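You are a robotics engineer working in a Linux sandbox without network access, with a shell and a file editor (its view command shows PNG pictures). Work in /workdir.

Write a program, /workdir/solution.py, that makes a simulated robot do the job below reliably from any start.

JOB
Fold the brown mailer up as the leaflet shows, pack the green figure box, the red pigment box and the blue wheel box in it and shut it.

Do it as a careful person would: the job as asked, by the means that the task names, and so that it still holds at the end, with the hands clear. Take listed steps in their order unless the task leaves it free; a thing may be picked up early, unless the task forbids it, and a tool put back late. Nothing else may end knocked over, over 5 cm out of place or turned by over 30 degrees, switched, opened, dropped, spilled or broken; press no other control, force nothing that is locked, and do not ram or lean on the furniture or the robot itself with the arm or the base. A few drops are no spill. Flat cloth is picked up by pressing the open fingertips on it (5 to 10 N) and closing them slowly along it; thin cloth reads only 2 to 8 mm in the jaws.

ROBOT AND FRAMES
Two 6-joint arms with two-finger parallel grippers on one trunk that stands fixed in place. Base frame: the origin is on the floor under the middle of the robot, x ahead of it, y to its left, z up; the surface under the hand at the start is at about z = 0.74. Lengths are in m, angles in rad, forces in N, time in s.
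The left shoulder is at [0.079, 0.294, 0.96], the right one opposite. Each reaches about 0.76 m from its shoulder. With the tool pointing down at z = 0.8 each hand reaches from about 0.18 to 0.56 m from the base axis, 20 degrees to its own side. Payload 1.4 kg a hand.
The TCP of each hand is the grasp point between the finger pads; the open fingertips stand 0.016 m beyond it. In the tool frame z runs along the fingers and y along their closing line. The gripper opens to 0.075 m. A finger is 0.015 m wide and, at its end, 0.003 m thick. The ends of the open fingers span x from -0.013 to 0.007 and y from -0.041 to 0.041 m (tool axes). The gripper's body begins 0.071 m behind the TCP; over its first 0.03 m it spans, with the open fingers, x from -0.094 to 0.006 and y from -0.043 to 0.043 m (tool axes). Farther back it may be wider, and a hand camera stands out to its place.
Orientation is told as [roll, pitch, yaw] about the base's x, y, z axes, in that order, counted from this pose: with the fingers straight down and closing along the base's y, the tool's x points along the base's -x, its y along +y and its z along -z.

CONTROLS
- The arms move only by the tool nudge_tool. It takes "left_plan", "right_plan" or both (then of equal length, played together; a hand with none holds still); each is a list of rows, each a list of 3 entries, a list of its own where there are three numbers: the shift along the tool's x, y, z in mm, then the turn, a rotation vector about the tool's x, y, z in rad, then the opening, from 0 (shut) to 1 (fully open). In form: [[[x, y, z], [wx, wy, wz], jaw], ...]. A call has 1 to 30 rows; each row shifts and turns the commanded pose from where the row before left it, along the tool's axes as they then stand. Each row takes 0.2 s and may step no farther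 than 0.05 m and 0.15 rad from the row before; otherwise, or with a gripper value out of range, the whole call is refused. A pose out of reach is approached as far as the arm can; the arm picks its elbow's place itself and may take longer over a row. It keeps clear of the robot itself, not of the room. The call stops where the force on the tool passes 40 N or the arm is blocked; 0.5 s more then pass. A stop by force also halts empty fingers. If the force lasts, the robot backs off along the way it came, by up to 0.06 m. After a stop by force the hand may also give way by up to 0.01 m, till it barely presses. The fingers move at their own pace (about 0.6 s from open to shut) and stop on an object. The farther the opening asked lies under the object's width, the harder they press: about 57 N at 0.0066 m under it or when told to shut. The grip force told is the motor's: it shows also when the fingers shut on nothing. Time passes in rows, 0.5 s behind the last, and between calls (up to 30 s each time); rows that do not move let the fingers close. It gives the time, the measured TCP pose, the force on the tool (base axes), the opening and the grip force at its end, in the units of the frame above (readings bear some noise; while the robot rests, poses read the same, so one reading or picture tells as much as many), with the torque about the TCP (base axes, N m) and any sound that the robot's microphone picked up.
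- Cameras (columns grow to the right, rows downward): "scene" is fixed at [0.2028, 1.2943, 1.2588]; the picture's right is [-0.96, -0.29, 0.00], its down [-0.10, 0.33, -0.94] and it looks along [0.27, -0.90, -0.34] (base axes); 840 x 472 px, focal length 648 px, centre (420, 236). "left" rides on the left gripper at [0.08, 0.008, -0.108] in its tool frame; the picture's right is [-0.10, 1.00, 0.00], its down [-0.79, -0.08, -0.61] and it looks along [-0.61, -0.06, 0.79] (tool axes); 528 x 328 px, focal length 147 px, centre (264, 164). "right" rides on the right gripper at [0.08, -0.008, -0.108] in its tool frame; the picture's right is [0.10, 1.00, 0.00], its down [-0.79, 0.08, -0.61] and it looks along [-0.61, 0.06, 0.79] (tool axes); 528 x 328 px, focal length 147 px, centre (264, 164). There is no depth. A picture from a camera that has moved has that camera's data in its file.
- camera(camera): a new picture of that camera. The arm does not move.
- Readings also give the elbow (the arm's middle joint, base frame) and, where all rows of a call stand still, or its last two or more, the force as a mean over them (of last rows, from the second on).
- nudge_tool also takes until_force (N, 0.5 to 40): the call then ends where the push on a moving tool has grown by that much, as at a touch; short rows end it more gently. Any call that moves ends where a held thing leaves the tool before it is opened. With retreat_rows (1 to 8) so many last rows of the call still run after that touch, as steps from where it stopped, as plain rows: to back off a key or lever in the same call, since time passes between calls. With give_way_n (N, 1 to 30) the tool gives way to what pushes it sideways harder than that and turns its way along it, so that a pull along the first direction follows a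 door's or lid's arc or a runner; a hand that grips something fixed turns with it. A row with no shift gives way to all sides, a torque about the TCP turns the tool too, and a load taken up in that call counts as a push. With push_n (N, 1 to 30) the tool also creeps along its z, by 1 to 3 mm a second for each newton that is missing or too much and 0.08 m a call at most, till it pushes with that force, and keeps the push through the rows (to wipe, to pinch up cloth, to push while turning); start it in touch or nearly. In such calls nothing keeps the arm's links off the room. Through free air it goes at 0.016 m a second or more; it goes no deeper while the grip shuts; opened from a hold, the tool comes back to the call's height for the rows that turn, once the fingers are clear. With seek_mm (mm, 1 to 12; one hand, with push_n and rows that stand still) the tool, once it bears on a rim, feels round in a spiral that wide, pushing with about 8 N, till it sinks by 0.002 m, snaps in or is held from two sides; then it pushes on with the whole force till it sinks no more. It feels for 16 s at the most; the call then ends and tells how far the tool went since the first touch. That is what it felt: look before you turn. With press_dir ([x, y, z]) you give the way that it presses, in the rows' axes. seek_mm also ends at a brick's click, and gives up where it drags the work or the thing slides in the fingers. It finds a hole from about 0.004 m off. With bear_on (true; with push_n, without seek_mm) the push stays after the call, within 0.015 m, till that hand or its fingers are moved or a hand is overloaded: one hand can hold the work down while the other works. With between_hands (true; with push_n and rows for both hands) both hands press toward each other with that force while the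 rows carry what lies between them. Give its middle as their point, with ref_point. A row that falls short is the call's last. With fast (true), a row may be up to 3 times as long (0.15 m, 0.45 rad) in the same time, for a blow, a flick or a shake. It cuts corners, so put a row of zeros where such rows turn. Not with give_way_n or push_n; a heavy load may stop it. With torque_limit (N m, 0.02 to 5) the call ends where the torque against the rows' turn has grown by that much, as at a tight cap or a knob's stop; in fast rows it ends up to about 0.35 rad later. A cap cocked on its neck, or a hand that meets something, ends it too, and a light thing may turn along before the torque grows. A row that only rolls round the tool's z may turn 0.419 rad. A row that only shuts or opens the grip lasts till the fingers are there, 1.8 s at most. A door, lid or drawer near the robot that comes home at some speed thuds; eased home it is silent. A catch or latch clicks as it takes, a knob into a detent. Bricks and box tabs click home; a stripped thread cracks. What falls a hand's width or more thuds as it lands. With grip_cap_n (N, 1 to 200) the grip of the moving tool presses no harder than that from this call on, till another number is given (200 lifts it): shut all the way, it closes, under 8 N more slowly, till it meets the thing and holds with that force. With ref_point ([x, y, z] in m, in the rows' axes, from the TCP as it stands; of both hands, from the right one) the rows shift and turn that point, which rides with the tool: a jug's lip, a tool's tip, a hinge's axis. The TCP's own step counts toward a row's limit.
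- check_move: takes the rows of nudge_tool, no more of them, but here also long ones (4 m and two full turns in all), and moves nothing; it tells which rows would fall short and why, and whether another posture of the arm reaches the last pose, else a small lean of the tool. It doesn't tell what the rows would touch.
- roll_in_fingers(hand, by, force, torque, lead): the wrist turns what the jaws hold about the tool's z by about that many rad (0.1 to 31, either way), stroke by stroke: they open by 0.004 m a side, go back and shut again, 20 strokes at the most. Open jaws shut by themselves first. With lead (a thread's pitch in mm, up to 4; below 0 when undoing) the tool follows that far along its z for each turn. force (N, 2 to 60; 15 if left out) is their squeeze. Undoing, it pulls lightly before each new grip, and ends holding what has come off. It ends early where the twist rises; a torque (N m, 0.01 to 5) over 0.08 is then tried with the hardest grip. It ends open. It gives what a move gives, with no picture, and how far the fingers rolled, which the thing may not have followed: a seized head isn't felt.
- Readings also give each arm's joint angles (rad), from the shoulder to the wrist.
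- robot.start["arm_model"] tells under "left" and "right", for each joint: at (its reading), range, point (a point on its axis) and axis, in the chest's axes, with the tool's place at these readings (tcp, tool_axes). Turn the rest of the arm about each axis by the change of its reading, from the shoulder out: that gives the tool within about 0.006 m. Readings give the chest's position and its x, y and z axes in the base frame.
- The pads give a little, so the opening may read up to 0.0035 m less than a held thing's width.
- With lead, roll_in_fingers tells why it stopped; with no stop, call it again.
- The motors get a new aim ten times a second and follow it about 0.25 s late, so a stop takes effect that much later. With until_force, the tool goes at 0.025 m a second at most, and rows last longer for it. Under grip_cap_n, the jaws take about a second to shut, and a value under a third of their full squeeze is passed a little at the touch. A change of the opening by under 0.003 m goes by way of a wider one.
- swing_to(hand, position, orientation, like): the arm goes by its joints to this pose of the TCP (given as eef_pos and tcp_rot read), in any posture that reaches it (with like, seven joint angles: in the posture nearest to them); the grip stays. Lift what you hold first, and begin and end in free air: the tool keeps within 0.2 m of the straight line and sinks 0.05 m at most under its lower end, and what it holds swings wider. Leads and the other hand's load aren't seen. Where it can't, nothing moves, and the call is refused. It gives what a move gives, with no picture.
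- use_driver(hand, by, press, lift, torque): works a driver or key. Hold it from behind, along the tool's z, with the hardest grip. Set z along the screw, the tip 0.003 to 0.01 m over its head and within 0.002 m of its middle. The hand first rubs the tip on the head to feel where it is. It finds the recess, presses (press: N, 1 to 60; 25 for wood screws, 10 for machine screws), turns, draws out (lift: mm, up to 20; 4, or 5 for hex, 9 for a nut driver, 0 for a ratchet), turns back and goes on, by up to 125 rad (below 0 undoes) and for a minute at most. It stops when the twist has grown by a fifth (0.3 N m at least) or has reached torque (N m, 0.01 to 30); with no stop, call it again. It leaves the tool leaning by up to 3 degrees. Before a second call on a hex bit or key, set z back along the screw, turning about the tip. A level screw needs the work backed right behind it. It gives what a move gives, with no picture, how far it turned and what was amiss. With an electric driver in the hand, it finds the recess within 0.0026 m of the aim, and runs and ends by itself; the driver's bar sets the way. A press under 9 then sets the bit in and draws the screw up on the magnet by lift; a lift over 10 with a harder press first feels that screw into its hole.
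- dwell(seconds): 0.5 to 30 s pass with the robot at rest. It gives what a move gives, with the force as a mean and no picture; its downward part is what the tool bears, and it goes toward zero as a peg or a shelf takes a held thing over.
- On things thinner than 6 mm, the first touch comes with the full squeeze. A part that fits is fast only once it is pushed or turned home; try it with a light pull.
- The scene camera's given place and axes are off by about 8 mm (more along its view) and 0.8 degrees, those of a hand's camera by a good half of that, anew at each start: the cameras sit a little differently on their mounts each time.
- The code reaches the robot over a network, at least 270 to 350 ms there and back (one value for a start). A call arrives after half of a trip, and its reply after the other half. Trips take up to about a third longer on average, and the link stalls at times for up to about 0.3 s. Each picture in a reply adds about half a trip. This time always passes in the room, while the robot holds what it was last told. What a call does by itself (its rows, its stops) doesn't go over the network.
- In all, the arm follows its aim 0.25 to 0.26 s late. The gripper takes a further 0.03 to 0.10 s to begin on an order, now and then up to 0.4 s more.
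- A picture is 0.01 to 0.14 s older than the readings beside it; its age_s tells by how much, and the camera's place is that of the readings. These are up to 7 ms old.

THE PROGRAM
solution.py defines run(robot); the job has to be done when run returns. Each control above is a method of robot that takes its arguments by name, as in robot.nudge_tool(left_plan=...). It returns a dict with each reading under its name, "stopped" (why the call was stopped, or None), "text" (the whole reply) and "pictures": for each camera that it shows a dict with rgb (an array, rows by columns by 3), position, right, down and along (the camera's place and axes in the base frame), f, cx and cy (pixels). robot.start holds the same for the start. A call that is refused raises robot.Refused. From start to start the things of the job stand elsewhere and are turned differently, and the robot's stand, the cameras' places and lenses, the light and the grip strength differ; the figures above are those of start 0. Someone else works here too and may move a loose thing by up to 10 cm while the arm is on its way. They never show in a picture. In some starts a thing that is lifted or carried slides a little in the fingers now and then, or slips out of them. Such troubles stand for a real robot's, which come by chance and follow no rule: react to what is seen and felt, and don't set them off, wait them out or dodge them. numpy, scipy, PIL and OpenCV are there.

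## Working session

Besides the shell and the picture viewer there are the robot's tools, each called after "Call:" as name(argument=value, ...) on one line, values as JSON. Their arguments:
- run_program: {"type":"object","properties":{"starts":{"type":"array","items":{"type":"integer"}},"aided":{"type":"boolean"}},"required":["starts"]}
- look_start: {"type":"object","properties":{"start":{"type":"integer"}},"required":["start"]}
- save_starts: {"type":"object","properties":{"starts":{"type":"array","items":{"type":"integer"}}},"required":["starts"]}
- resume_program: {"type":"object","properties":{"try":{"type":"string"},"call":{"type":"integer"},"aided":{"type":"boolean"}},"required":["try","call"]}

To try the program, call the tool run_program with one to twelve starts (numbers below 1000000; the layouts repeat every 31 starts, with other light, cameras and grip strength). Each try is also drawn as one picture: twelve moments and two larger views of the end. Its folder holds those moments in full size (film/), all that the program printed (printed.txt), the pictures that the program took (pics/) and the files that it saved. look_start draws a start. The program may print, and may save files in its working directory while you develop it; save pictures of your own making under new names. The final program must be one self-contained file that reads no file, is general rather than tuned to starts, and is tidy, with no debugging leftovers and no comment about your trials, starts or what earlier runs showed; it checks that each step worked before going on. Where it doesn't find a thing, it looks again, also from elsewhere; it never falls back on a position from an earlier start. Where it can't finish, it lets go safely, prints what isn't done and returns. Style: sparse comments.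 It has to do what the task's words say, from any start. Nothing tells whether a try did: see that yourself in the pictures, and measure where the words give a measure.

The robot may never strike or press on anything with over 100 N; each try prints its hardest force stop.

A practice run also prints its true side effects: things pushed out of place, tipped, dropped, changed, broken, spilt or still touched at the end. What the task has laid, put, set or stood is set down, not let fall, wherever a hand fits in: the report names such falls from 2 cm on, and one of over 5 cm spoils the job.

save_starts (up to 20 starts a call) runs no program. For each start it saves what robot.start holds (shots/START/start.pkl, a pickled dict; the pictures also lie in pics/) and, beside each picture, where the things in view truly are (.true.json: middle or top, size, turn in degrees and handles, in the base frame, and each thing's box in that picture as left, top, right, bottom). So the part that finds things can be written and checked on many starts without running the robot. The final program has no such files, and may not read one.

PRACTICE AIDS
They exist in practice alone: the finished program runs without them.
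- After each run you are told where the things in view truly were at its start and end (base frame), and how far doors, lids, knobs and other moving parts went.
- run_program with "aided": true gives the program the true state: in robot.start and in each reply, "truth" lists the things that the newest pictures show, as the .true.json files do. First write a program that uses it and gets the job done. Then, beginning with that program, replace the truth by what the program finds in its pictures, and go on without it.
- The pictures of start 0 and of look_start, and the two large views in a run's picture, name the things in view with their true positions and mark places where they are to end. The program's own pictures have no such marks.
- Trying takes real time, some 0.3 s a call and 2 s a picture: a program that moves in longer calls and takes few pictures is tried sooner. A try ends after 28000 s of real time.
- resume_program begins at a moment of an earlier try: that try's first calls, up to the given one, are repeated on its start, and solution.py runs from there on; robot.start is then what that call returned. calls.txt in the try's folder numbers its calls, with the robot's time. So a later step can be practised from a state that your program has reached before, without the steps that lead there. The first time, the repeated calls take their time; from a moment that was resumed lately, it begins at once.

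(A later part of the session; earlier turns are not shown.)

```bash
cd /workdir && cat src/kin.py src/card.py src/body.py src/track.py
```

```text
import re
from contextlib import suppress
from functools import partial
from typing import NamedTuple

import cv2
import numpy as np
from scipy.linalg import block_diag
from scipy.spatial.distance import cdist
from scipy.spatial.transform import Rotation as Rot

HANDS = ("left", "right")
SIDE = {"left": 1.0, "right": -1.0}
DOWN = np.diag([-1.0, 1.0, -1.0])
TCP_OFFSET = np.array([0.044, 0.0, 0.1663])
JOINT_RANGE = np.array([[-2.583, 3.019], [-1.536, 2.059], [0.035, 3.054],
                        [-1.536, 1.536], [0.035, 3.107], [-2.059, 2.059]])


def vec(*a):
    return np.array(a, float)


def unit(v):
    return np.asarray(v, float) / np.linalg.norm(v)


def cos_sin(degrees):
    return np.cos(np.radians(degrees)), np.sin(np.radians(degrees))


def turn(vector):
    return cv2.Rodrigues(vector)[0]


def turn_between(a, b):
    return Rot.from_matrix(a.T @ b).as_rotvec()


def rot(axis, degrees):
    c, s = cos_sin(degrees)
    if axis == "x":
        return np.array([[1, 0, 0], [0, c, -s], [0, s, c]])
    if axis == "y":
        return np.array([[c, 0, s], [0, 1, 0], [-s, 0, c]])
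    return np.array([[c, -s, 0], [s, c, 0], [0, 0, 1]])


def inverse_kinematics(hand, p, R):
    """Joint angles for a TCP pose, and the smallest distance to a joint limit (below 0: out of reach)."""
    s = SIDE[hand]
    w = p - R @ TCP_OFFSET - vec(0.06, 0.3 * s, 0.96)
    yaw = np.arctan2(w[1], w[0])
    M = rot("z", -np.degrees(yaw)) @ R
    a = np.arctan2(M[0, 2], M[2, 2]) % (2 * np.pi)
    b = -np.arcsin(np.clip(M[1, 2], -1, 1))
    c = np.arctan2(M[1, 0], M[1, 1])
    r, z = np.hypot(w[0], w[1]) - 0.02 - 0.074 * np.sin(a), w[2] - 0.074 * np.cos(a)
    upper, fore = 0.264, 0.2523
    cos_bend = (r * r + z * z - upper ** 2 - fore ** 2) / (2 * upper * fore)
    bend = np.arccos(np.clip(cos_bend, -1, 1))
    q2 = np.arctan2(r, z) - np.arctan2(fore * np.sin(bend), upper + fore * np.cos(bend))
    q3 = bend + 0.2403
    q = vec(-s * yaw, q2, q3, a - q2 - q3, np.pi / 2 - s * b, -s * c)
    margin = min((q - JOINT_RANGE[:, 0]).min(), (JOINT_RANGE[:, 1] - q).min(), (1 - cos_bend) * 2)
    return q, margin


def forward_kinematics(hand, q):
    """TCP position and rotation, with a point on each joint's axis and the axes."""
    s = SIDE[hand]
    d = np.degrees(q)
    Z = rot("z", -s * d[0])
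    points = [vec(0.06, 0.3 * s, 0.96)]
    points.append(points[0] + Z[:, 0] * 0.02)
    for length, pitch in ((0.264, d[1]), (0.2523, d[1] + d[2] - np.degrees(0.2403)), (0.074, d[1:4].sum())):
        A = Z @ rot("y", pitch)
        points.append(points[-1] + A[:, 2] * length)
    R = A @ rot("x", s * (90 - d[4])) @ rot("z", -s * d[5])
    axes = [vec(0, 0, -s), Z[:, 1], Z[:, 1], Z[:, 1], -s * A[:, 0], -s * R[:, 2]]
    return points[-1] + R @ TCP_OFFSET, R, np.array(points + points[-1:]), np.array(axes)


def mirrored(points):
    return points + [(-u, v) for u, v in reversed(points)]


def blank_panels():
    """name: (parent, a point on the crease, direction away from it, outline); flat, in mm, u right, v to the lid."""
    panels = {
        "base": (None, (0, 0), (0, 1), mirrored([(103.2, -61.5), (103.2, 61.5)])),
        "front wall": ("base", (0, -61.5), (0, -1), mirrored([(99.8, -134.3), (99.8, -61.5)])),
        "back wall": ("base", (0, 61.5), (0, 1), mirrored([(99.8, 61.5), (99.8, 134.3)])),
        "lid": ("back wall", (0, 134.3), (0, 1), mirrored([(92.5, 134.3), (92.5, 254.1)])),
        "tuck flap": ("lid", (0, 254.1), (0, 1), mirrored([(87, 254.1), (87, 302), (82, 315), (69, 320.6)])),
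    }
    ear = [(0, 3), (52, 3), (57, 7), (57, 54), (31, 67.5), (0, 70)]
    wing = [(0, 2), (15, 5), (32, 15), (50, 34), (64, 53), (64, 89), (0, 113)]
    for side in HANDS:
        s = -SIDE[side]
        for name, parent, crease, outline in (
                ("front ear", "front wall", 99.8, [(a, -61.5 - b) for a, b in reversed(ear)]),
                ("back ear", "back wall", 99.8, [(a, 61.5 + b) for a, b in ear]),
                ("lid wing", "lid", 92.5, [(a, 134.3 + b) for a, b in wing]),
                ("outer wall", "base", 103.2, [(0, -62), (73, -62), (73, 62), (0, 62)]),
                ("wall top", side + " outer wall", 176.2, [(0, -58), (6.8, -58), (6.8, 58), (0, 58)]),
                ("inner wall", side + " wall top", 183.0, [(0, -58), (70.6, -55), (70.6, 55), (0, 58)])):
            points = [(s * (crease + a), b) for a, b in outline]
            panels[f"{side} {name}"] = (parent, (s * crease, 0), (s, 0), points[::int(s)])
    return panels


def half_planes(outline):
    corners = np.array(outline, float)
    edges = np.roll(corners, -1, 0) - corners
    normals = edges[:, ::-1] * (1, -1) / np.linalg.norm(edges, axis=1)[:, None]
    return normals, (normals * corners).sum(1)


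def beyond(panel, flat):
    """How far flat points (mm) lie outside a panel's outline."""
    normals, limits = BOUNDS[panel]
    return (flat @ normals.T - limits).max(-1)


TABLE = 0.74
PANELS = blank_panels()
BOUNDS = [half_planes(panel[3]) for panel in PANELS.values()]
CREASE_POINT = np.array([(*panel[1], 0) for panel in PANELS.values()]) / 1000
CREASE_AXIS = np.array([(dv, -du, 0) for _, _, (du, dv), _ in PANELS.values()], float)


class Mailer:
    """Where the mailer's base lies and how far each crease is folded (degrees)."""

    def __init__(self, origin, axes, angles=()):
        self.origin, self.axes, self.angles = origin, axes, {**dict.fromkeys(PANELS, 0.0), **dict(angles)}

    @classmethod
    def at(cls, x, y, yaw, angles=()):
        return cls(vec(x, y, TABLE), rot("z", yaw), angles)

    @property
    def place(self):
        return vec(*self.origin[:2], np.degrees(np.arctan2(self.axes[1, 0], self.axes[0, 0])))

    def folded(self, angles):
        return Mailer(self.origin, self.axes, {**self.angles, **angles})

    def tilted(self, axis, degrees, about):
        axes = self.axes @ rot(axis, degrees)
        return Mailer(self.point(*about) - axes @ vec(*about) / 1000, axes, self.angles)

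    def point(self, u, v, z):
        return self.origin + self.axes @ vec(u, v, z) / 1000

    def frames(self):
        """Offsets and rotations that carry the flat blank's points onto the middle of each panel's card."""
        found = {"base": (self.point(0, 0, 1.5), self.axes)}
        for name, (parent, (u, v), (du, dv), _) in list(PANELS.items())[1:]:
            p, R = found[name] = found[parent]
            angle = self.angles[name]
            if angle:
                turned = R @ (rot("x", dv * angle) if dv else rot("y", -du * angle))
                found[name] = p + (R - turned) @ vec(u, v, 0) / 1000, turned
        return tuple(np.array(part) for part in zip(*found.values()))

    def frame(self, panel):
        return tuple(part[list(PANELS).index(panel)] for part in self.frames())

    def on(self, panel, u, v, above=0.0):
        p, R = self.frame(panel)
        return p + R @ vec(u, v, above) / 1000


TIP, PALM_EDGE, CAMERA_MOUNT = vec(0, 0, 0.016), vec(0.006, 0, -0.082), vec(0.06, 0, -0.136)
NONE = np.zeros(3)
TRUNK_FRONT, RIGHT_BOUND = 0.145, -0.41


class Pose(NamedTuple):
    """Fingertip position, tool axes, opening, and the force and moment that the hand is to exert."""
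    tip: np.ndarray
    R: np.ndarray
    jaw: float = 0.0
    force: np.ndarray = NONE
    moment: np.ndarray = NONE

    @classmethod
    def of(cls, hand, q, jaw):
        p, R, _, _ = forward_kinematics(hand, q)
        return cls(p + R @ TIP, R, jaw)

    def joints(self, hand):
        return inverse_kinematics(hand, self.tip - self.R @ TIP, self.R)[0]

    def margin(self, hand):
        return inverse_kinematics(hand, self.tip - self.R @ TIP, self.R)[1]

    def but(self, **changes):
        return self._replace(**changes)

    def raised(self, mm):
        return Pose(self.tip + vec(0, 0, mm / 1000), self.R, self.jaw)

    def backed(self, mm):
        return Pose(self.tip - self.R[:, 2] * mm / 1000, self.R, self.jaw)

    def pressing(self, push, at=NONE):
        """Bears down with the point at (tool axes, from the tip)."""
        return self.but(force=vec(0, 0, -push), moment=np.cross(self.R @ at, (0, 0, -push)))

    def by_finger(self, side):
        """Puts the tip of the finger that lies toward this side where the point between the tips was."""
        return self.but(tip=self.tip - self.R[:, 1] * np.sign(self.R[:, 1] @ side) * 0.0375 * self.jaw)

    def toward(self, other, share):
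        blend = Pose(*(a + (b - a) * share for a, b in zip(self, other)))
        return blend.but(R=self.R @ turn(turn_between(self.R, other.R) * share))


def loft(*sections):
    """Points on the skin of a body given in mm by sections (z, x from, x to, y from, y to) in tool axes."""
    rings = []
    for a, b in zip(sections, sections[1:]):
        for z, x0, x1, y0, y1 in np.linspace(a, b, abs(b[0] - a[0]) // 10 + 2):
            xs, ys = (np.linspace(lo, hi, int((hi - lo) / 16) + 2) for lo, hi in ((x0, x1), (y0, y1)))
            rings += [(x, y, z) for x in xs for y in ys if x in (x0, x1) or y in (y0, y1)]
    return np.array(rings) / 1000


FINGER = [loft((0, -5, 6, 0, 2), (-25, -27, 6, 0, 7.5), (-54, -56, 6, 0, 19)),
          loft((-54, -56, 6, 0, 19), (-66, -92, 6, 0, 23), (-75, -92, 6, 0, 23))]
PALM = loft((-75, -94, 6, -43, 43), (-100, -94, 6, -43, 43))
CAMERA = [loft((-135, -15, 80, -10, 10), (-148, -15, 80, -10, 10)),
          loft((-114, 82, 92, -19, 19), (-133, 68, 106, -19, 19), (-155, 82, 100, -19, 19))]


def arm_parts(hand, pose):
    """The arm as convex parts: points and the radius round them. The camera's two parts come last."""
    _, _, joints, axes = forward_kinematics(hand, pose.joints(hand))
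    fingers = [(part + (0, 0.0375 * pose.jaw, 0)) * (1, s, 1) for part in FINGER for s in (1, -1)]
    links = [(joints[4], joints[4] + pose.R[:, 2] * 0.06, 0.031), (joints[3], joints[4], 0.036),
             (joints[4], joints[4] + SIDE[hand] * axes[4] * 0.065, 0.036), (joints[2], joints[3], 0.042)]
    return ([(np.linspace(a, b, 7), radius) for a, b, radius in links]
            + [(pose.tip + part @ pose.R.T, 0.0) for part in fingers + [PALM] + CAMERA])


def arm_points(hand, pose):
    parts = arm_parts(hand, pose)
    return np.vstack([points for points, _ in parts]), np.concatenate([[radius] * len(points) for points, radius in parts])


def clearances(hand, pose, mailer, other=None):
    """Distances in mm from the arm to table, room wall, trunk, every raised panel and the other arm."""
    points, radii = arm_points(hand, pose)
    found = {"table": (points[:, 2] - radii).min() - TABLE, "room": (points[:, 1] - radii).min() - RIGHT_BOUND + 0.015,
             "trunk": (np.maximum(points[:, 0] - TRUNK_FRONT, points[:, 2] - 0.92) - radii).min() + 0.01}
    for i, (name, p, R) in enumerate(zip(PANELS, *mailer.frames())):
        if abs(R[2, 2]) < 0.997 or p[2] > TABLE + 0.015:
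            local = (points - p) @ R
            found[name] = (np.hypot(np.maximum(beyond(i, local[:, :2] * 1000), 0) / 1000, local[:, 2]) - radii).min()
    if other is not None:
        found["other arm"] = (cdist(points[::2], other[0][::2]) - radii[::2, None] - other[1][::2]).min() - 0.02
    return {name: distance * 1000 for name, distance in found.items()}


ARM_SPREAD = np.repeat([0.012, 0.03, 0.004, 0.007], 3)
CAMERA_SLOTS = {"left": slice(0, 12), "right": slice(12, 24), "scene": slice(24, 30)}
MAILER_SLOTS, CREASE_SLOTS = slice(30, 36), slice(36, 36 + len(PANELS))
VIEW_SLACK = np.repeat([0.001, 0.003], 3)


def moved_by(crease):
    return [crease] + [name for child, panel in PANELS.items() if panel[0] == crease for name in moved_by(child)]


MOVED = np.array([[name in moved_by(crease) and crease != "base" for crease in PANELS] for name in PANELS])


class Cell(Rig):
    """The arms, the cameras' errors and the mailer, estimated together from the card's edges in the pictures."""

    def __init__(self, robot):
        super().__init__(robot)
        self.mailer, self.errors, self.support = None, np.zeros(30), 0.0
        self.locked, self.holds, self.packed, self.picked_at = set(), {}, [], None
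        self.covariance = np.diag(np.r_[ARM_SPREAD, ARM_SPREAD, [0.01] * 3, [0.015] * 3, [1] * 6] ** 2)

    def picture(self, name):
        view = View(name, self.robot.camera(camera=name)["pictures"][name])
        if name in HANDS:
            arm = self.arms[name]
            view.mount(arm.q, arm.skew(arm.q) - arm.offsets)
        view.correct(self.errors[CAMERA_SLOTS[name]])
        for hand, arm in self.arms.items():
            view.hide_arm(hand, arm.pose)
        view.balance()
        return view

    def expect(self, mailer, mm=5, degrees=3, tilt=0.01):
        """Takes this as the mailer's state, give or take so much."""
        self.mailer = mailer
        self.covariance[MAILER_SLOTS], self.covariance[:, MAILER_SLOTS] = 0, 0
        spread = np.r_[vec(mm, mm, tilt * 2) / 1000, np.radians([tilt, tilt, degrees])]
        self.covariance[MAILER_SLOTS, MAILER_SLOTS] = np.diag(spread ** 2)

    def fit(self, views, reaches, give=0.01, learn=False):
        """Refines the mailer's pose and its creases (by about give degrees), and with learn the cameras' errors too."""
        start = self.mailer
        spread = np.r_[np.radians([0.01 if name in self.locked else give for name in PANELS]), np.tile(VIEW_SLACK, len(views))]
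        prior = block_diag(np.linalg.inv(self.covariance), np.diag(spread ** -2))
        slack = [slice(CREASE_SLOTS.stop + 6 * i, CREASE_SLOTS.stop + 6 * i + 6) for i in range(len(views))]
        x, frames = np.zeros(len(prior)), start.frames()
        for view in views:
            view.correct(self.errors[CAMERA_SLOTS[view.name]])
        for reach in reaches:
            matches = [match_edges(view, frames, reach) for view in views]
            for _ in range(3):
                normal, slope, good = prior.copy(), prior @ x, []
                pivots = carry(frames, np.arange(len(PANELS)), CREASE_POINT)
                hinges = np.einsum("nij,nj->ni", frames[1], CREASE_AXIS)
                for view, own, (panels, flat, pixels, out, weight) in zip(views, slack, matches):
                    points = carry(frames, panels, flat)
                    miss, pull = ((view.project(points) - pixels) * out).sum(1), view.gradient(points, out)
                    J = np.zeros((len(points), len(x)))
                    J[:, own] = -np.hstack([pull, np.cross(points - view.p, pull)])
                    J[:, CAMERA_SLOTS[view.name]] = J[:, own] @ view.sensitivity
                    J[:, MAILER_SLOTS] = np.hstack([pull, np.cross(points - self.mailer.origin, pull)])
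                    J[:, CREASE_SLOTS] = (np.cross(points, pull) @ hinges.T + pull @ np.cross(pivots, hinges).T) * MOVED[panels]
                    good += list((weight > 0) & (np.abs(miss) < 1.5))
                    weight = weight / (1 + (4 * miss / reach) ** 2) * (3 / reach) ** 2
                    normal += J.T @ (J * weight[:, None])
                    slope += J.T @ (weight * miss)
                x = x - np.linalg.solve(normal, slope)
                angles = {name: start.angles[name] + np.degrees(d) for name, d in zip(PANELS, x[CREASE_SLOTS])}
                self.mailer = Mailer(start.origin + x[30:33], turn(x[33:36]) @ start.axes, angles)
                frames = self.mailer.frames()
                for view, own in zip(views, slack):
                    view.correct((self.errors + x[:30])[CAMERA_SLOTS[view.name]], x[own])
        self.support = sum(good) / (len(good) + 10)
        if learn and self.support > 0.6:
            self.errors, self.covariance = self.errors + x[:30], np.linalg.inv(normal)[:36, :36]
            for hand, arm in self.arms.items():
                arm.recalibrate(self.errors[CAMERA_SLOTS[hand]][:6])
        elif learn:
            self.mailer = start
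        return self.support

    def scan(self, views, crease, low, high):
        options = [self.mailer.folded({crease: angle}) for angle in np.arange(low, high + 1, 3)]
        self.mailer = max(options, key=lambda mailer: agreement(views, mailer) - 0.01 * abs(mailer.angles[crease] - self.mailer.angles[crease]))

    def search(self, views, creases):
        """Finds the mailer again by its outline, after it has been moved or has sprung open."""
        best = self.mailer
        for scale in (4, 4, 2, 2, 1, 1):
            for way in vec((0.004, 0, 0), (0, 0.004, 0), (0, 0, 1.5)) * scale:
                best = max((Mailer.at(*(best.place + way * k), best.angles) for k in range(-5, 6)), key=partial(coverage, views))
            for crease, span in creases.items():
                angles = np.clip(best.angles[crease] + 2 * scale * vec(0, -1, 1, -2, 2, -4, 4), *span)
                best = max((best.folded({crease: angle}) for angle in angles), key=partial(coverage, views))
        return best

    def observe(self, cameras, creases=(), mm=5, degrees=3, tilt=0.01, options=()):
        """Measures the mailer anew, from the best of the options; creases gives the ranges of those that may have moved far."""
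        views, expected = [self.picture(name) for name in cameras], self.mailer

        def refine(guess, spread):
            self.expect(guess, spread, degrees, tilt)
            self.fit(views, (20, 12, 8, 5) if spread > 8 else (8, 5), give=3)
            for crease in list(creases) * min(len(creases), 2):
                self.scan(views, crease, *creases[crease])
            support = self.fit(views, (5, 3, 3), give=5)
            return agreement(views, self.mailer), support, self.mailer

        fits = [refine(option, mm) for option in options or [expected]]
        if max(support for _, support, _ in fits) < 0.7:
            self.mailer = expected
            fits.append(refine(self.search(views, dict(creases)), 5))
        _, self.support, self.mailer = max(fits, key=lambda fit: fit[0])
        if self.support < 0.45:
            self.mailer = expected
            raise Trouble("the mailer does not look as expected")
        return self.mailer
```

```bash
cd /workdir && cat src/prep.py src/pack.py src/shut.py
```

```text
WORK_PLACE = vec(0.378, 0.068, -127)
WORK_EDGE, PARKING_LINE = -0.262, -0.325


def within_reach(hand, pose, least=0):
    """The pose, leaning away from the shoulder as far as the reach demands."""
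    axis = unit(np.cross(pose.tip - vec(0.06, 0.3 * SIDE[hand], 0), (0, 0, 1)))
    for lean in range(least, 57, 2):
        leant = pose.but(R=turn(axis * np.radians(lean)) @ pose.R)
        if leant.margin(hand) > 0.12:
            break
    return leant


def leaning(hand, point, heading=0.0, least=0):
    return within_reach(hand, Pose(point, rot("z", heading) @ DOWN), least)


def rest(cell, hands=HANDS):
    for hand in hands:
        cell.travel(hand, REST[hand], cell.mailer)


def locate_blank(cell, cameras=("scene", "left", "right")):
    views = [cell.picture(name) for name in cameras]
    cell.expect(find_blank(views), 20, 5)
    if cell.fit(views, (30, 20, 12, 8, 5, 3, 3), learn=True) < 0.6:
        raise Trouble("the flat mailer was not found")


def calibrate(cell, count, seed):
    """Learns the arms' errors by looking at the flat blank from many postures."""
    random = np.random.default_rng(seed)
    for hand in HANDS:
        side, other, seen = SIDE[hand], arm_points(OTHER[hand], REST[OTHER[hand]]), 0
        while seen < count:
            x, y, z, lean, tilt, heading = random.uniform((0.3, 0.0, 0.8, -35, -10, -75), (0.55, 0.18, 0.92, 55, 45, 50))
            pose = Pose(vec(x, 0.6 * cell.mailer.origin[1] + side * y, z),
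                        rot("x", -side * lean) @ rot("y", -tilt) @ rot("z", side * heading) @ DOWN, 0.5)
            if pose.margin(hand) > 0.2 and min(clearances(hand, pose, cell.mailer, other).values()) > 45:
                cell.travel(hand, pose, cell.mailer)
                if cell.fit([cell.picture(hand)], (20, 12, 8, 5, 3, 3), learn=True) < 0.6:
                    locate_blank(cell)
                seen += 1
        rest(cell, [hand])


def survey(cell):
    for hand in HANDS:
        cell.anchor(hand)
    cell.move(REST)
    locate_blank(cell)
    calibrate(cell, 6, 1)


def locate_boxes(cell, names):
    places = {}
    for x, y in ((0.5, -0.16), (0.34, -0.16), (0.6, -0.05), (0.6, -0.28), (0.45, 0.05), (0.3, -0.3)):
        cell.travel("right", leaning("right", vec(x, y, 0.93), least=24).but(jaw=1.0), cell.mailer)
        for camera in ("right", "scene"):
            view = cell.picture(camera)
            found = {name: find_box(view, name) for name in names if name not in places}
            places.update({name: place for name, place in found.items() if place is not None})
            if len(places) == len(names):
                return places
    raise Trouble("not found: " + ", ".join(name for name in names if name not in places))


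def box_grip(place, tilt, jaw=1.0):
    return Pose(vec(*place[:2], TABLE + 0.005), rot("z", place[2]) @ rot("y", -tilt) @ DOWN, jaw)


def choose_grip(cell, place, tilts):
    """The heading and tilt at which the right hand can take a box across its width, or None."""
    options = []
    for heading in (place[2], place[2] + 180):
        for tilt in tilts:
            pose = box_grip(vec(*place[:2], heading), tilt)
            margin = min(pose.raised(mm).margin("right") for mm in (0, 70))
            room = clearances("right", pose, cell.mailer)
            if margin > 0.07 and room["trunk"] > 20:
                squeeze = max(0, *(-gap if name == "room" else 4 * (8 - gap) for name, gap in room.items() if name != "table"))
                options.append((abs(tilt) + 2 * squeeze - 40 * min(margin, 0.3), heading, tilt))
    return min(options)[1:] if options else None


def pull_box(cell, place):
    """Draws a box nearer with a fingertip pressed on it."""
    way = vec(0.4, -0.22, 0) - vec(*place[:2], 0)
    way *= min(1, 0.14 / np.linalg.norm(way))
    heading = np.degrees(np.arctan2(place[1] + 0.3, place[0] - 0.06)) - 90
    start, end = (leaning("right", vec(*place[:2], TABLE + 0.019) + shift, heading) for shift in (0, way))
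    press = vec(0, 0, -5)
    cell.travel("right", start.raised(35), cell.mailer)
    cell.move({"right": [start, start.but(force=press), end.but(force=press + 3 * unit(way)), end, end.raised(50)]}, step=10)


def pick_box(cell, name, place, tilts):
    """Lifts a box with one of these tilts of the hand, and returns the tilt."""
    width = BOXES[name][1]
    for _ in range(8):
        grip = choose_grip(cell, place, tilts)
        if grip is None:
            pull_box(cell, place)
            place = locate_boxes(cell, [name])[name]
            continue
        heading, tilt = grip
        cell.travel("right", box_grip(vec(*place[:2], heading), tilt).raised(65), cell.mailer)
        near = find_box(cell.picture("right"), name)
        if near is None:
            near = locate_boxes(cell, [name])[name]
            cell.travel("right", box_grip(vec(*place[:2], heading), tilt).raised(65), cell.mailer)
        near[2] = heading + (near[2] - heading + 90) % 180 - 90
        pose = box_grip(near, tilt)
        if np.linalg.norm((near - place)[:2]) > 0.02 or abs(near[2] - heading) > 15 or pose.margin("right") < 0.04:
            place = near
            continue
        shut = pose.but(jaw=(width - 9) / 75)
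        cell.move({"right": [pose.raised(25), pose, pose, shut, shut, shut, shut.raised(50)]}, step=12)
        if holds_box(cell, name):
            cell.picked_at = shut
            return tilt
        cell.move({"right": [shut, pose, pose, pose.raised(60)]}, step=12)
        place = locate_boxes(cell, [name])[name]
    raise Trouble(f"the {name} could not be picked up")


def holds_box(cell, name):
    return -5 < cell.arms["right"].gap * 1000 - BOXES[name][1] < 4


def parking_place(name, places, nearest):
    """A free place for a box beside the work area."""
    def gap(place):
        own = np.float32(footprint(place, vec(*BOXES[name]) + (0, 30)) * 1000)
        rims = [np.linspace(a, b, 8) for other in places if other != name
                for corners in [footprint(places[other], vec(*BOXES[other]) + (0, 30)) * 1000] for a in corners for b in corners]
        return min(-cv2.pointPolygonTest(own, tuple(point), True) for point in np.vstack(rims))

    options = [vec(x, PARKING_LINE, 0) for x in np.arange(nearest + BOXES[name][0] / 2000, 0.67, 0.01)]
    return max(options, key=lambda place: min(gap(place), 10) - 10 * place[0])


def clear_boxes(cell):
    """Moves the boxes out of the area that the folding needs."""
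    for _ in range(7):
        places = locate_boxes(cell, BOXES)
        outlines = {name: footprint(places[name], BOXES[name]) for name in BOXES}
        waiting = [name for name in BOXES if outlines[name][:, 1].max() > WORK_EDGE]
        if not waiting:
            return
        name = min(waiting, key=lambda name: np.linalg.norm(places[name][:2] - (0.35, -0.35)))
        nearest = np.clip(min(outline[:, 0].min() for outline in outlines.values()), 0.26, 0.31)
        goal = parking_place(name, places, nearest)
        tilts = [tilt for tilt in range(-20, 41, 10) if min(box_grip(goal, tilt).raised(mm).margin("right") for mm in (0, 60)) > 0.07]
        tilt = pick_box(cell, name, places[name], tilts)
        down, free = box_grip(goal, tilt, cell.arms["right"].aim.jaw), box_grip(goal, tilt)
        cell.travel("right", down.raised(50), cell.mailer)
        cell.move({"right": [down, down, free, free, free.raised(60)] if holds_box(cell, name) else free.raised(60)}, step=12)


def drag_paths(cell, goal):
    """For two fingertips pressed on the blank: their poses while it slides to the goal, or None."""
    stages = [Mailer.at(*place) for place in np.linspace(cell.mailer.place, goal, 5)]
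    swing = np.linspace(-0.5, 0.5, 5) * (goal[2] - cell.mailer.place[2])
    spots = [(u, v) for u in (-70, 0, 70) for v in range(-100, 281, 48)] + [(u, v) for u in (-220, -140, 140, 220) for v in (-30, 30)]
    options = {hand: [] for hand in HANDS}
    for hand in HANDS:
        for spot in spots:
            points = np.array([stage.point(*spot, 4) for stage in stages])
            if points[:, 0].min() > 0.335 and np.linalg.norm(points[:, :2] - (0.06, 0.3 * SIDE[hand]), axis=1).max() < 0.585:
                options[hand].append(points)
    middle = np.array([stage.point(0, 60, 4) for stage in stages])
    pairs = [(np.linalg.norm((a + b) / 2 - middle, axis=1).max() - 2 * min((a - b)[:, 1].min(), 0.22), i, j)
             for i, a in enumerate(options["left"]) for j, b in enumerate(options["right"]) if (a - b)[:, 1].min() > 0.13]
    for _, *chosen in sorted(pairs)[:5]:
        paths = {hand: [leaning(hand, point, heading, 15) for point, heading in zip(options[hand][i], swing)]
                 for hand, i in zip(HANDS, chosen)}
        if all(clearances("left", a, cell.mailer, arm_points("right", b))["other arm"] > 15 for a, b in zip(*paths.values())):
            return paths
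    return None


def drag(cell, paths, push=7):
    press = vec(0, 0, -push)
    for hand in HANDS:
        cell.travel(hand, paths[hand][0].raised(30), cell.mailer)
    cell.move({hand: [path[0], path[0].but(force=press)]
               + [b.but(force=press + 0.6 * push * unit(b.tip - a.tip + 1e-9)) for a, b in zip(path, path[1:])]
               for hand, path in paths.items()}, step=10)
    for _ in range(3):
        lags = {hand: (paths[hand][-1].tip - arm.pose.tip) * (1, 1, 0) for hand, arm in cell.arms.items()}
        if max(map(np.linalg.norm, lags.values())) > 0.004:
            cell.move({hand: arm.aim.but(tip=arm.aim.tip + np.clip(lags[hand], -0.012, 0.012)) for hand, arm in cell.arms.items()}, step=5)
    cell.move({hand: [arm.pose.but(force=press, jaw=0.0), path[-1].raised(10), path[-1].raised(70)]
               for (hand, path), arm in zip(paths.items(), cell.arms.values())}, step=15)


def place_blank(cell):
    """Slides and turns the flat blank to the work place; wide turns are made further left, away from the boxes."""
    for _ in range(12):
        rest(cell)
        locate_blank(cell)
        place = cell.mailer.place
        way = WORK_PLACE - place
        way[2] = (way[2] + 200) % 360 - 200
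        if np.linalg.norm(way[:2]) < 0.012 and abs(way[2]) < 3.5:
            return calibrate(cell, 9, 2)
        if abs(way[2]) > 50:
            way[2] = np.sign(way[2]) * 45
            way[:2] = vec(0.44, 0.09) - Mailer.at(*place[:2], place[2] + way[2]).point(0, 70, 0)[:2]
        paths = next(filter(None, (drag_paths(cell, place + way * share) for share in (1, 0.7, 0.45, 0.25))), None)
        if paths is None:
            raise Trouble("the mailer is out of reach")
        drag(cell, paths)
    raise Trouble("the mailer would not slide into place")


PACKING_PLACE = vec(0.412, -0.02, -112)


def over_tray(mailer, u, v, z, tilt, jaw):
    return box_grip(vec(*mailer.point(u, v, 0)[:2], mailer.place[2] + 180), tilt, jaw).raised(z)


def lies_in_tray(cell, name):
    cell.travel("right", over_tray(cell.mailer, -25, -10, 100, 10, 1.0), cell.mailer)
    view = cell.picture("right")
    spots = np.array([cell.mailer.point(u, v, 35) for u in range(-90, 91, 4) for v in range(-56, 57, 4)])
    return box_colour(name, view.sample(view.log, view.project(spots))).sum() * 16 > 0.2 * np.prod(BOXES[name])


def pack_box(cell, name, floor):
    """Carries a box round the lid and sets it down in the middle of the tray, floor mm above the table."""
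    tilt = pick_box(cell, name, locate_boxes(cell, [name])[name], (10, 20, 30))
    jaw = cell.arms["right"].aim.jaw
    cell.travel("right", over_tray(cell.mailer, 225, 40, 65, tilt, jaw), cell.mailer)
    if holds_box(cell, name):
        cell.move({"right": [over_tray(cell.mailer, u, -10, 92, tilt, jaw) for u in (170, 15)]}, step=24)
    if holds_box(cell, name):
        down = over_tray(cell.observe(["right", "scene"]), 15, -2, floor, tilt, jaw)
        free = down.but(jaw=(BOXES[name][1] + 7) / 75)
        cell.move({"right": [down.raised(90 - floor), down, down.pressing(2), free, free, free, free.raised(100 - floor)]}, step=10)


def pack_boxes(cell):
    rest(cell)
    hold_side(cell, "left", PACKING_PLACE)
    release(cell, "left", 70)
    rest(cell, ["left"])
    look_from_side(cell, "right", {})
    for name in BOXES:
        for _ in range(3):
            if name not in cell.packed and not lies_in_tray(cell, name):
                pack_box(cell, name, 3 + BOX_HEIGHT * len(cell.packed))
            elif name not in cell.packed:
                cell.packed.append(name)
        if name not in cell.packed:
            raise Trouble(f"the {name} is not in the tray")


LID_PLACE = vec(0.41, 0.0, -90)


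def wing_stroke(mailer, hand, end=172):
    """The fingertip's way from behind a lid wing round to its front, folding it flat on the lid."""
    wing = hand + " lid wing"
    angles, outs, forwards = np.transpose(((0, 58, 2), (45, 50, 30), (90, 42, 46), (135, 25, 56), (172, 10, 58)))

    def behind(angle, w=142, gap=5):
        state = mailer.folded({wing: angle})
        R = attitude(mailer, hand, np.interp(angle, angles, outs), np.interp(angle, angles, forwards))
        push = state.frame(wing)[1][:, 2] * np.interp(angle, (0, 50, 150, 172), (0, 2.5, 3, 6)) * (gap == 5)
        return within_reach(hand, Pose(state.on(wing, -SIDE[hand] * w, 209, -gap), R, force=push))

    start = mailer.angles[wing]
    return [behind(start, 180, 20), behind(start, 146, 16)] + [behind(angle) for angle in np.linspace(start, end, 11)]


def look_at_lid(cell, hand, creases):
    cell.travel(hand, finger(cell.mailer, hand, 190, 0, 175, 45, 20), cell.mailer)
    return cell.observe([hand, "scene"], creases, mm=10)


def hold_lid(cell):
    """The right hand takes the lid at its corner, stands it upright and turns the tray square to the robot."""
    mailer = look_at_lid(cell, "right", {"lid": (-50, 30)})
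    close_on(cell, "right", "lid", pinch(mailer, "right", "lid", 68, 241, -25, -1), 60)
    stages = ((mailer.place, -5), (LID_PLACE, 0), (LID_PLACE, 20), (LID_PLACE, -3))
    carry_to(cell, "right", "lid", [Mailer.at(*place, mailer.angles).folded({"lid": lid}) for place, lid in stages], push=3)
    carry_to(cell, "right", "lid", [cell.mailer], push=6)


def hold_tuck(cell, hand):
    mailer = look_at_lid(cell, hand, {"tuck flap": (-15, 75)})
    pose = pinch(mailer, hand, "tuck flap", 66, 292, -12, -1)
    close_on(cell, hand, "tuck flap", pose)
    cell.move({hand: pose.pressing(7)})


def fold_wing(cell, hand):
    wing = hand + " lid wing"
    mailer = look_at_lid(cell, hand, {wing: (-20, 110)})
    for enough in (85, 83, 80):
        stroke = wing_stroke(mailer, hand)
        cell.travel(hand, stroke[0], mailer)
        cell.move({hand: stroke + [stroke[-1].raised(0), stroke[-2].backed(70)]}, step=10)
        check_hold(cell, OTHER[hand])
        cell.mailer = mailer.folded({wing: 90})
        mailer = look_at_lid(cell, hand, {wing: (0, 100)})
        if mailer.angles[wing] > enough:
            return
    raise Trouble(f"the {wing} does not stay folded")


def bend_tuck(cell, hand):
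    """Creases the held tuck flap; with the lid leaning back, the push down keeps the tray from tipping."""
    mailer = cell.mailer
    stages = ((-14, 9), (-29, 27), (-32, 104), (-24, 75), (0, 62))
    carry_to(cell, hand, "tuck flap", [mailer.folded({"lid": lid, "tuck flap": tuck}) for lid, tuck in stages], push=10)
    release(cell, hand)


def fold_lid_flaps(cell):
    hold_lid(cell)
    if cell.mailer.angles["left lid wing"] < 85:
        fold_wing(cell, "left")
    hold_tuck(cell, "left")
    release(cell, "right")
    if cell.mailer.angles["right lid wing"] < 85:
        fold_wing(cell, "right")
    rest(cell, ["right"])
    bend_tuck(cell, "left")
    rest(cell, ["left"])


def on_tuck(mailer, lid, tuck, gap=5):
    tip = mailer.folded({"lid": lid, "tuck flap": tuck}).on("tuck flap", 0, 299, -gap)
    return within_reach("right", Pose(tip, attitude(mailer, "right", 32, np.interp(lid + tuck, (70, 120, 170), (25, 35, 52)))))


def on_lid(mailer, lid, along, push=0.0, drag=0.0, gap=4):
    state = mailer.folded({"lid": lid})
    force = state.frame("lid")[1] @ vec(0, drag, push)
    return within_reach("left", Pose(state.on("lid", 0, 134 + along, -gap), attitude(mailer, "left", 40, 2), force=force))


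def steered(arm, pose):
    """The pose with the force added that the fingertip has been lacking so far."""
    return pose.but(force=np.clip(arm.aim.force + 200 * (arm.aim.tip - arm.pose.tip), -7, 7))


def watch_tuck(cell, lid, tuck):
    cell.mailer = cell.mailer.folded({"lid": lid, "tuck flap": tuck})
    return cell.observe(["left", "right", "scene"], {"lid": (20, 85), "tuck flap": (40, 125)}, mm=10)


def turn_tuck_under(cell):
    """The right fingertip draws the lid halfway down and bends the tuck flap under; the left keeps the tray from sliding."""
    mailer = look_at_lid(cell, "right", {"lid": (-20, 70), "tuck flap": (0, 90)})
    start = mailer.angles["lid"], mailer.angles["tuck flap"]
    lid = max(start[0], 42)
    cell.travel("right", on_tuck(mailer, *start, gap=30), mailer)
    cell.move({"right": [on_tuck(mailer, *stage).pressing(1) for stage in np.linspace(start, (lid, start[1] + 12), 5)]}, step=8)
    cell.mailer = mailer.folded({"lid": lid, "tuck flap": start[1] + 12})
    cell.travel("left", on_lid(mailer, lid, 14, gap=25), cell.mailer)
    cell.move({"left": [on_lid(mailer, lid, 12), on_lid(mailer, lid, 12, 3.5, -1)]}, step=8)
    lid = max(lid - 6, 42)
    for tucks in ((80, 92, 102, 108), (108, 110), (112, 114)):
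        for tuck in tucks:
            cell.move({"right": steered(cell.arms["right"], on_tuck(mailer, lid, tuck)), "left": on_lid(mailer, lid + 2, 12, 5.5)}, step=8)
        mailer = watch_tuck(cell, lid, 105)
        if mailer.angles["tuck flap"] > 100:
            return mailer
    raise Trouble("the tuck flap did not bend under")


def shut_lid(cell):
    """Lowers the lid with the tuck flap held bent until it is behind the front wall, then presses it home."""
    mailer = turn_tuck_under(cell)
    for lid, along in zip(np.linspace(min(mailer.angles["lid"], 52), 65, 5)[1:], (20, 32, 44, 54)):
        cell.move({"right": steered(cell.arms["right"], on_tuck(mailer, lid, 108)), "left": on_lid(mailer, lid, along, 4.3, 2.5)}, step=6)
    mailer = watch_tuck(cell, 65, 105)
    if mailer.on("tuck flap", 0, 320) @ mailer.axes[:, 1] < mailer.on("front wall", 0, -134) @ mailer.axes[:, 1]:
        raise Trouble("the tuck flap is not behind the front wall")
    cell.move({"right": [on_tuck(mailer, 65, 100), on_tuck(mailer, 60, 95, gap=12)],
               "left": [on_lid(mailer, 72, 54, 6, 1), on_lid(mailer, 80, 54, 8)]}, step=6)
    cell.move({"right": cell.arms["right"].aim.raised(40), "left": [on_lid(mailer, 90, 54, 11)] * 3}, step=8)
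    lift_off(cell, "left", 40)
    cell.mailer = mailer.folded({"lid": 90, "tuck flap": 90})
    rest(cell, ["left"])
    if look_at_lid(cell, "right", {"lid": (20, 95), "tuck flap": (0, 100)}).angles["lid"] < 83:
        raise Trouble("the lid did not stay shut")
    rest(cell)
```

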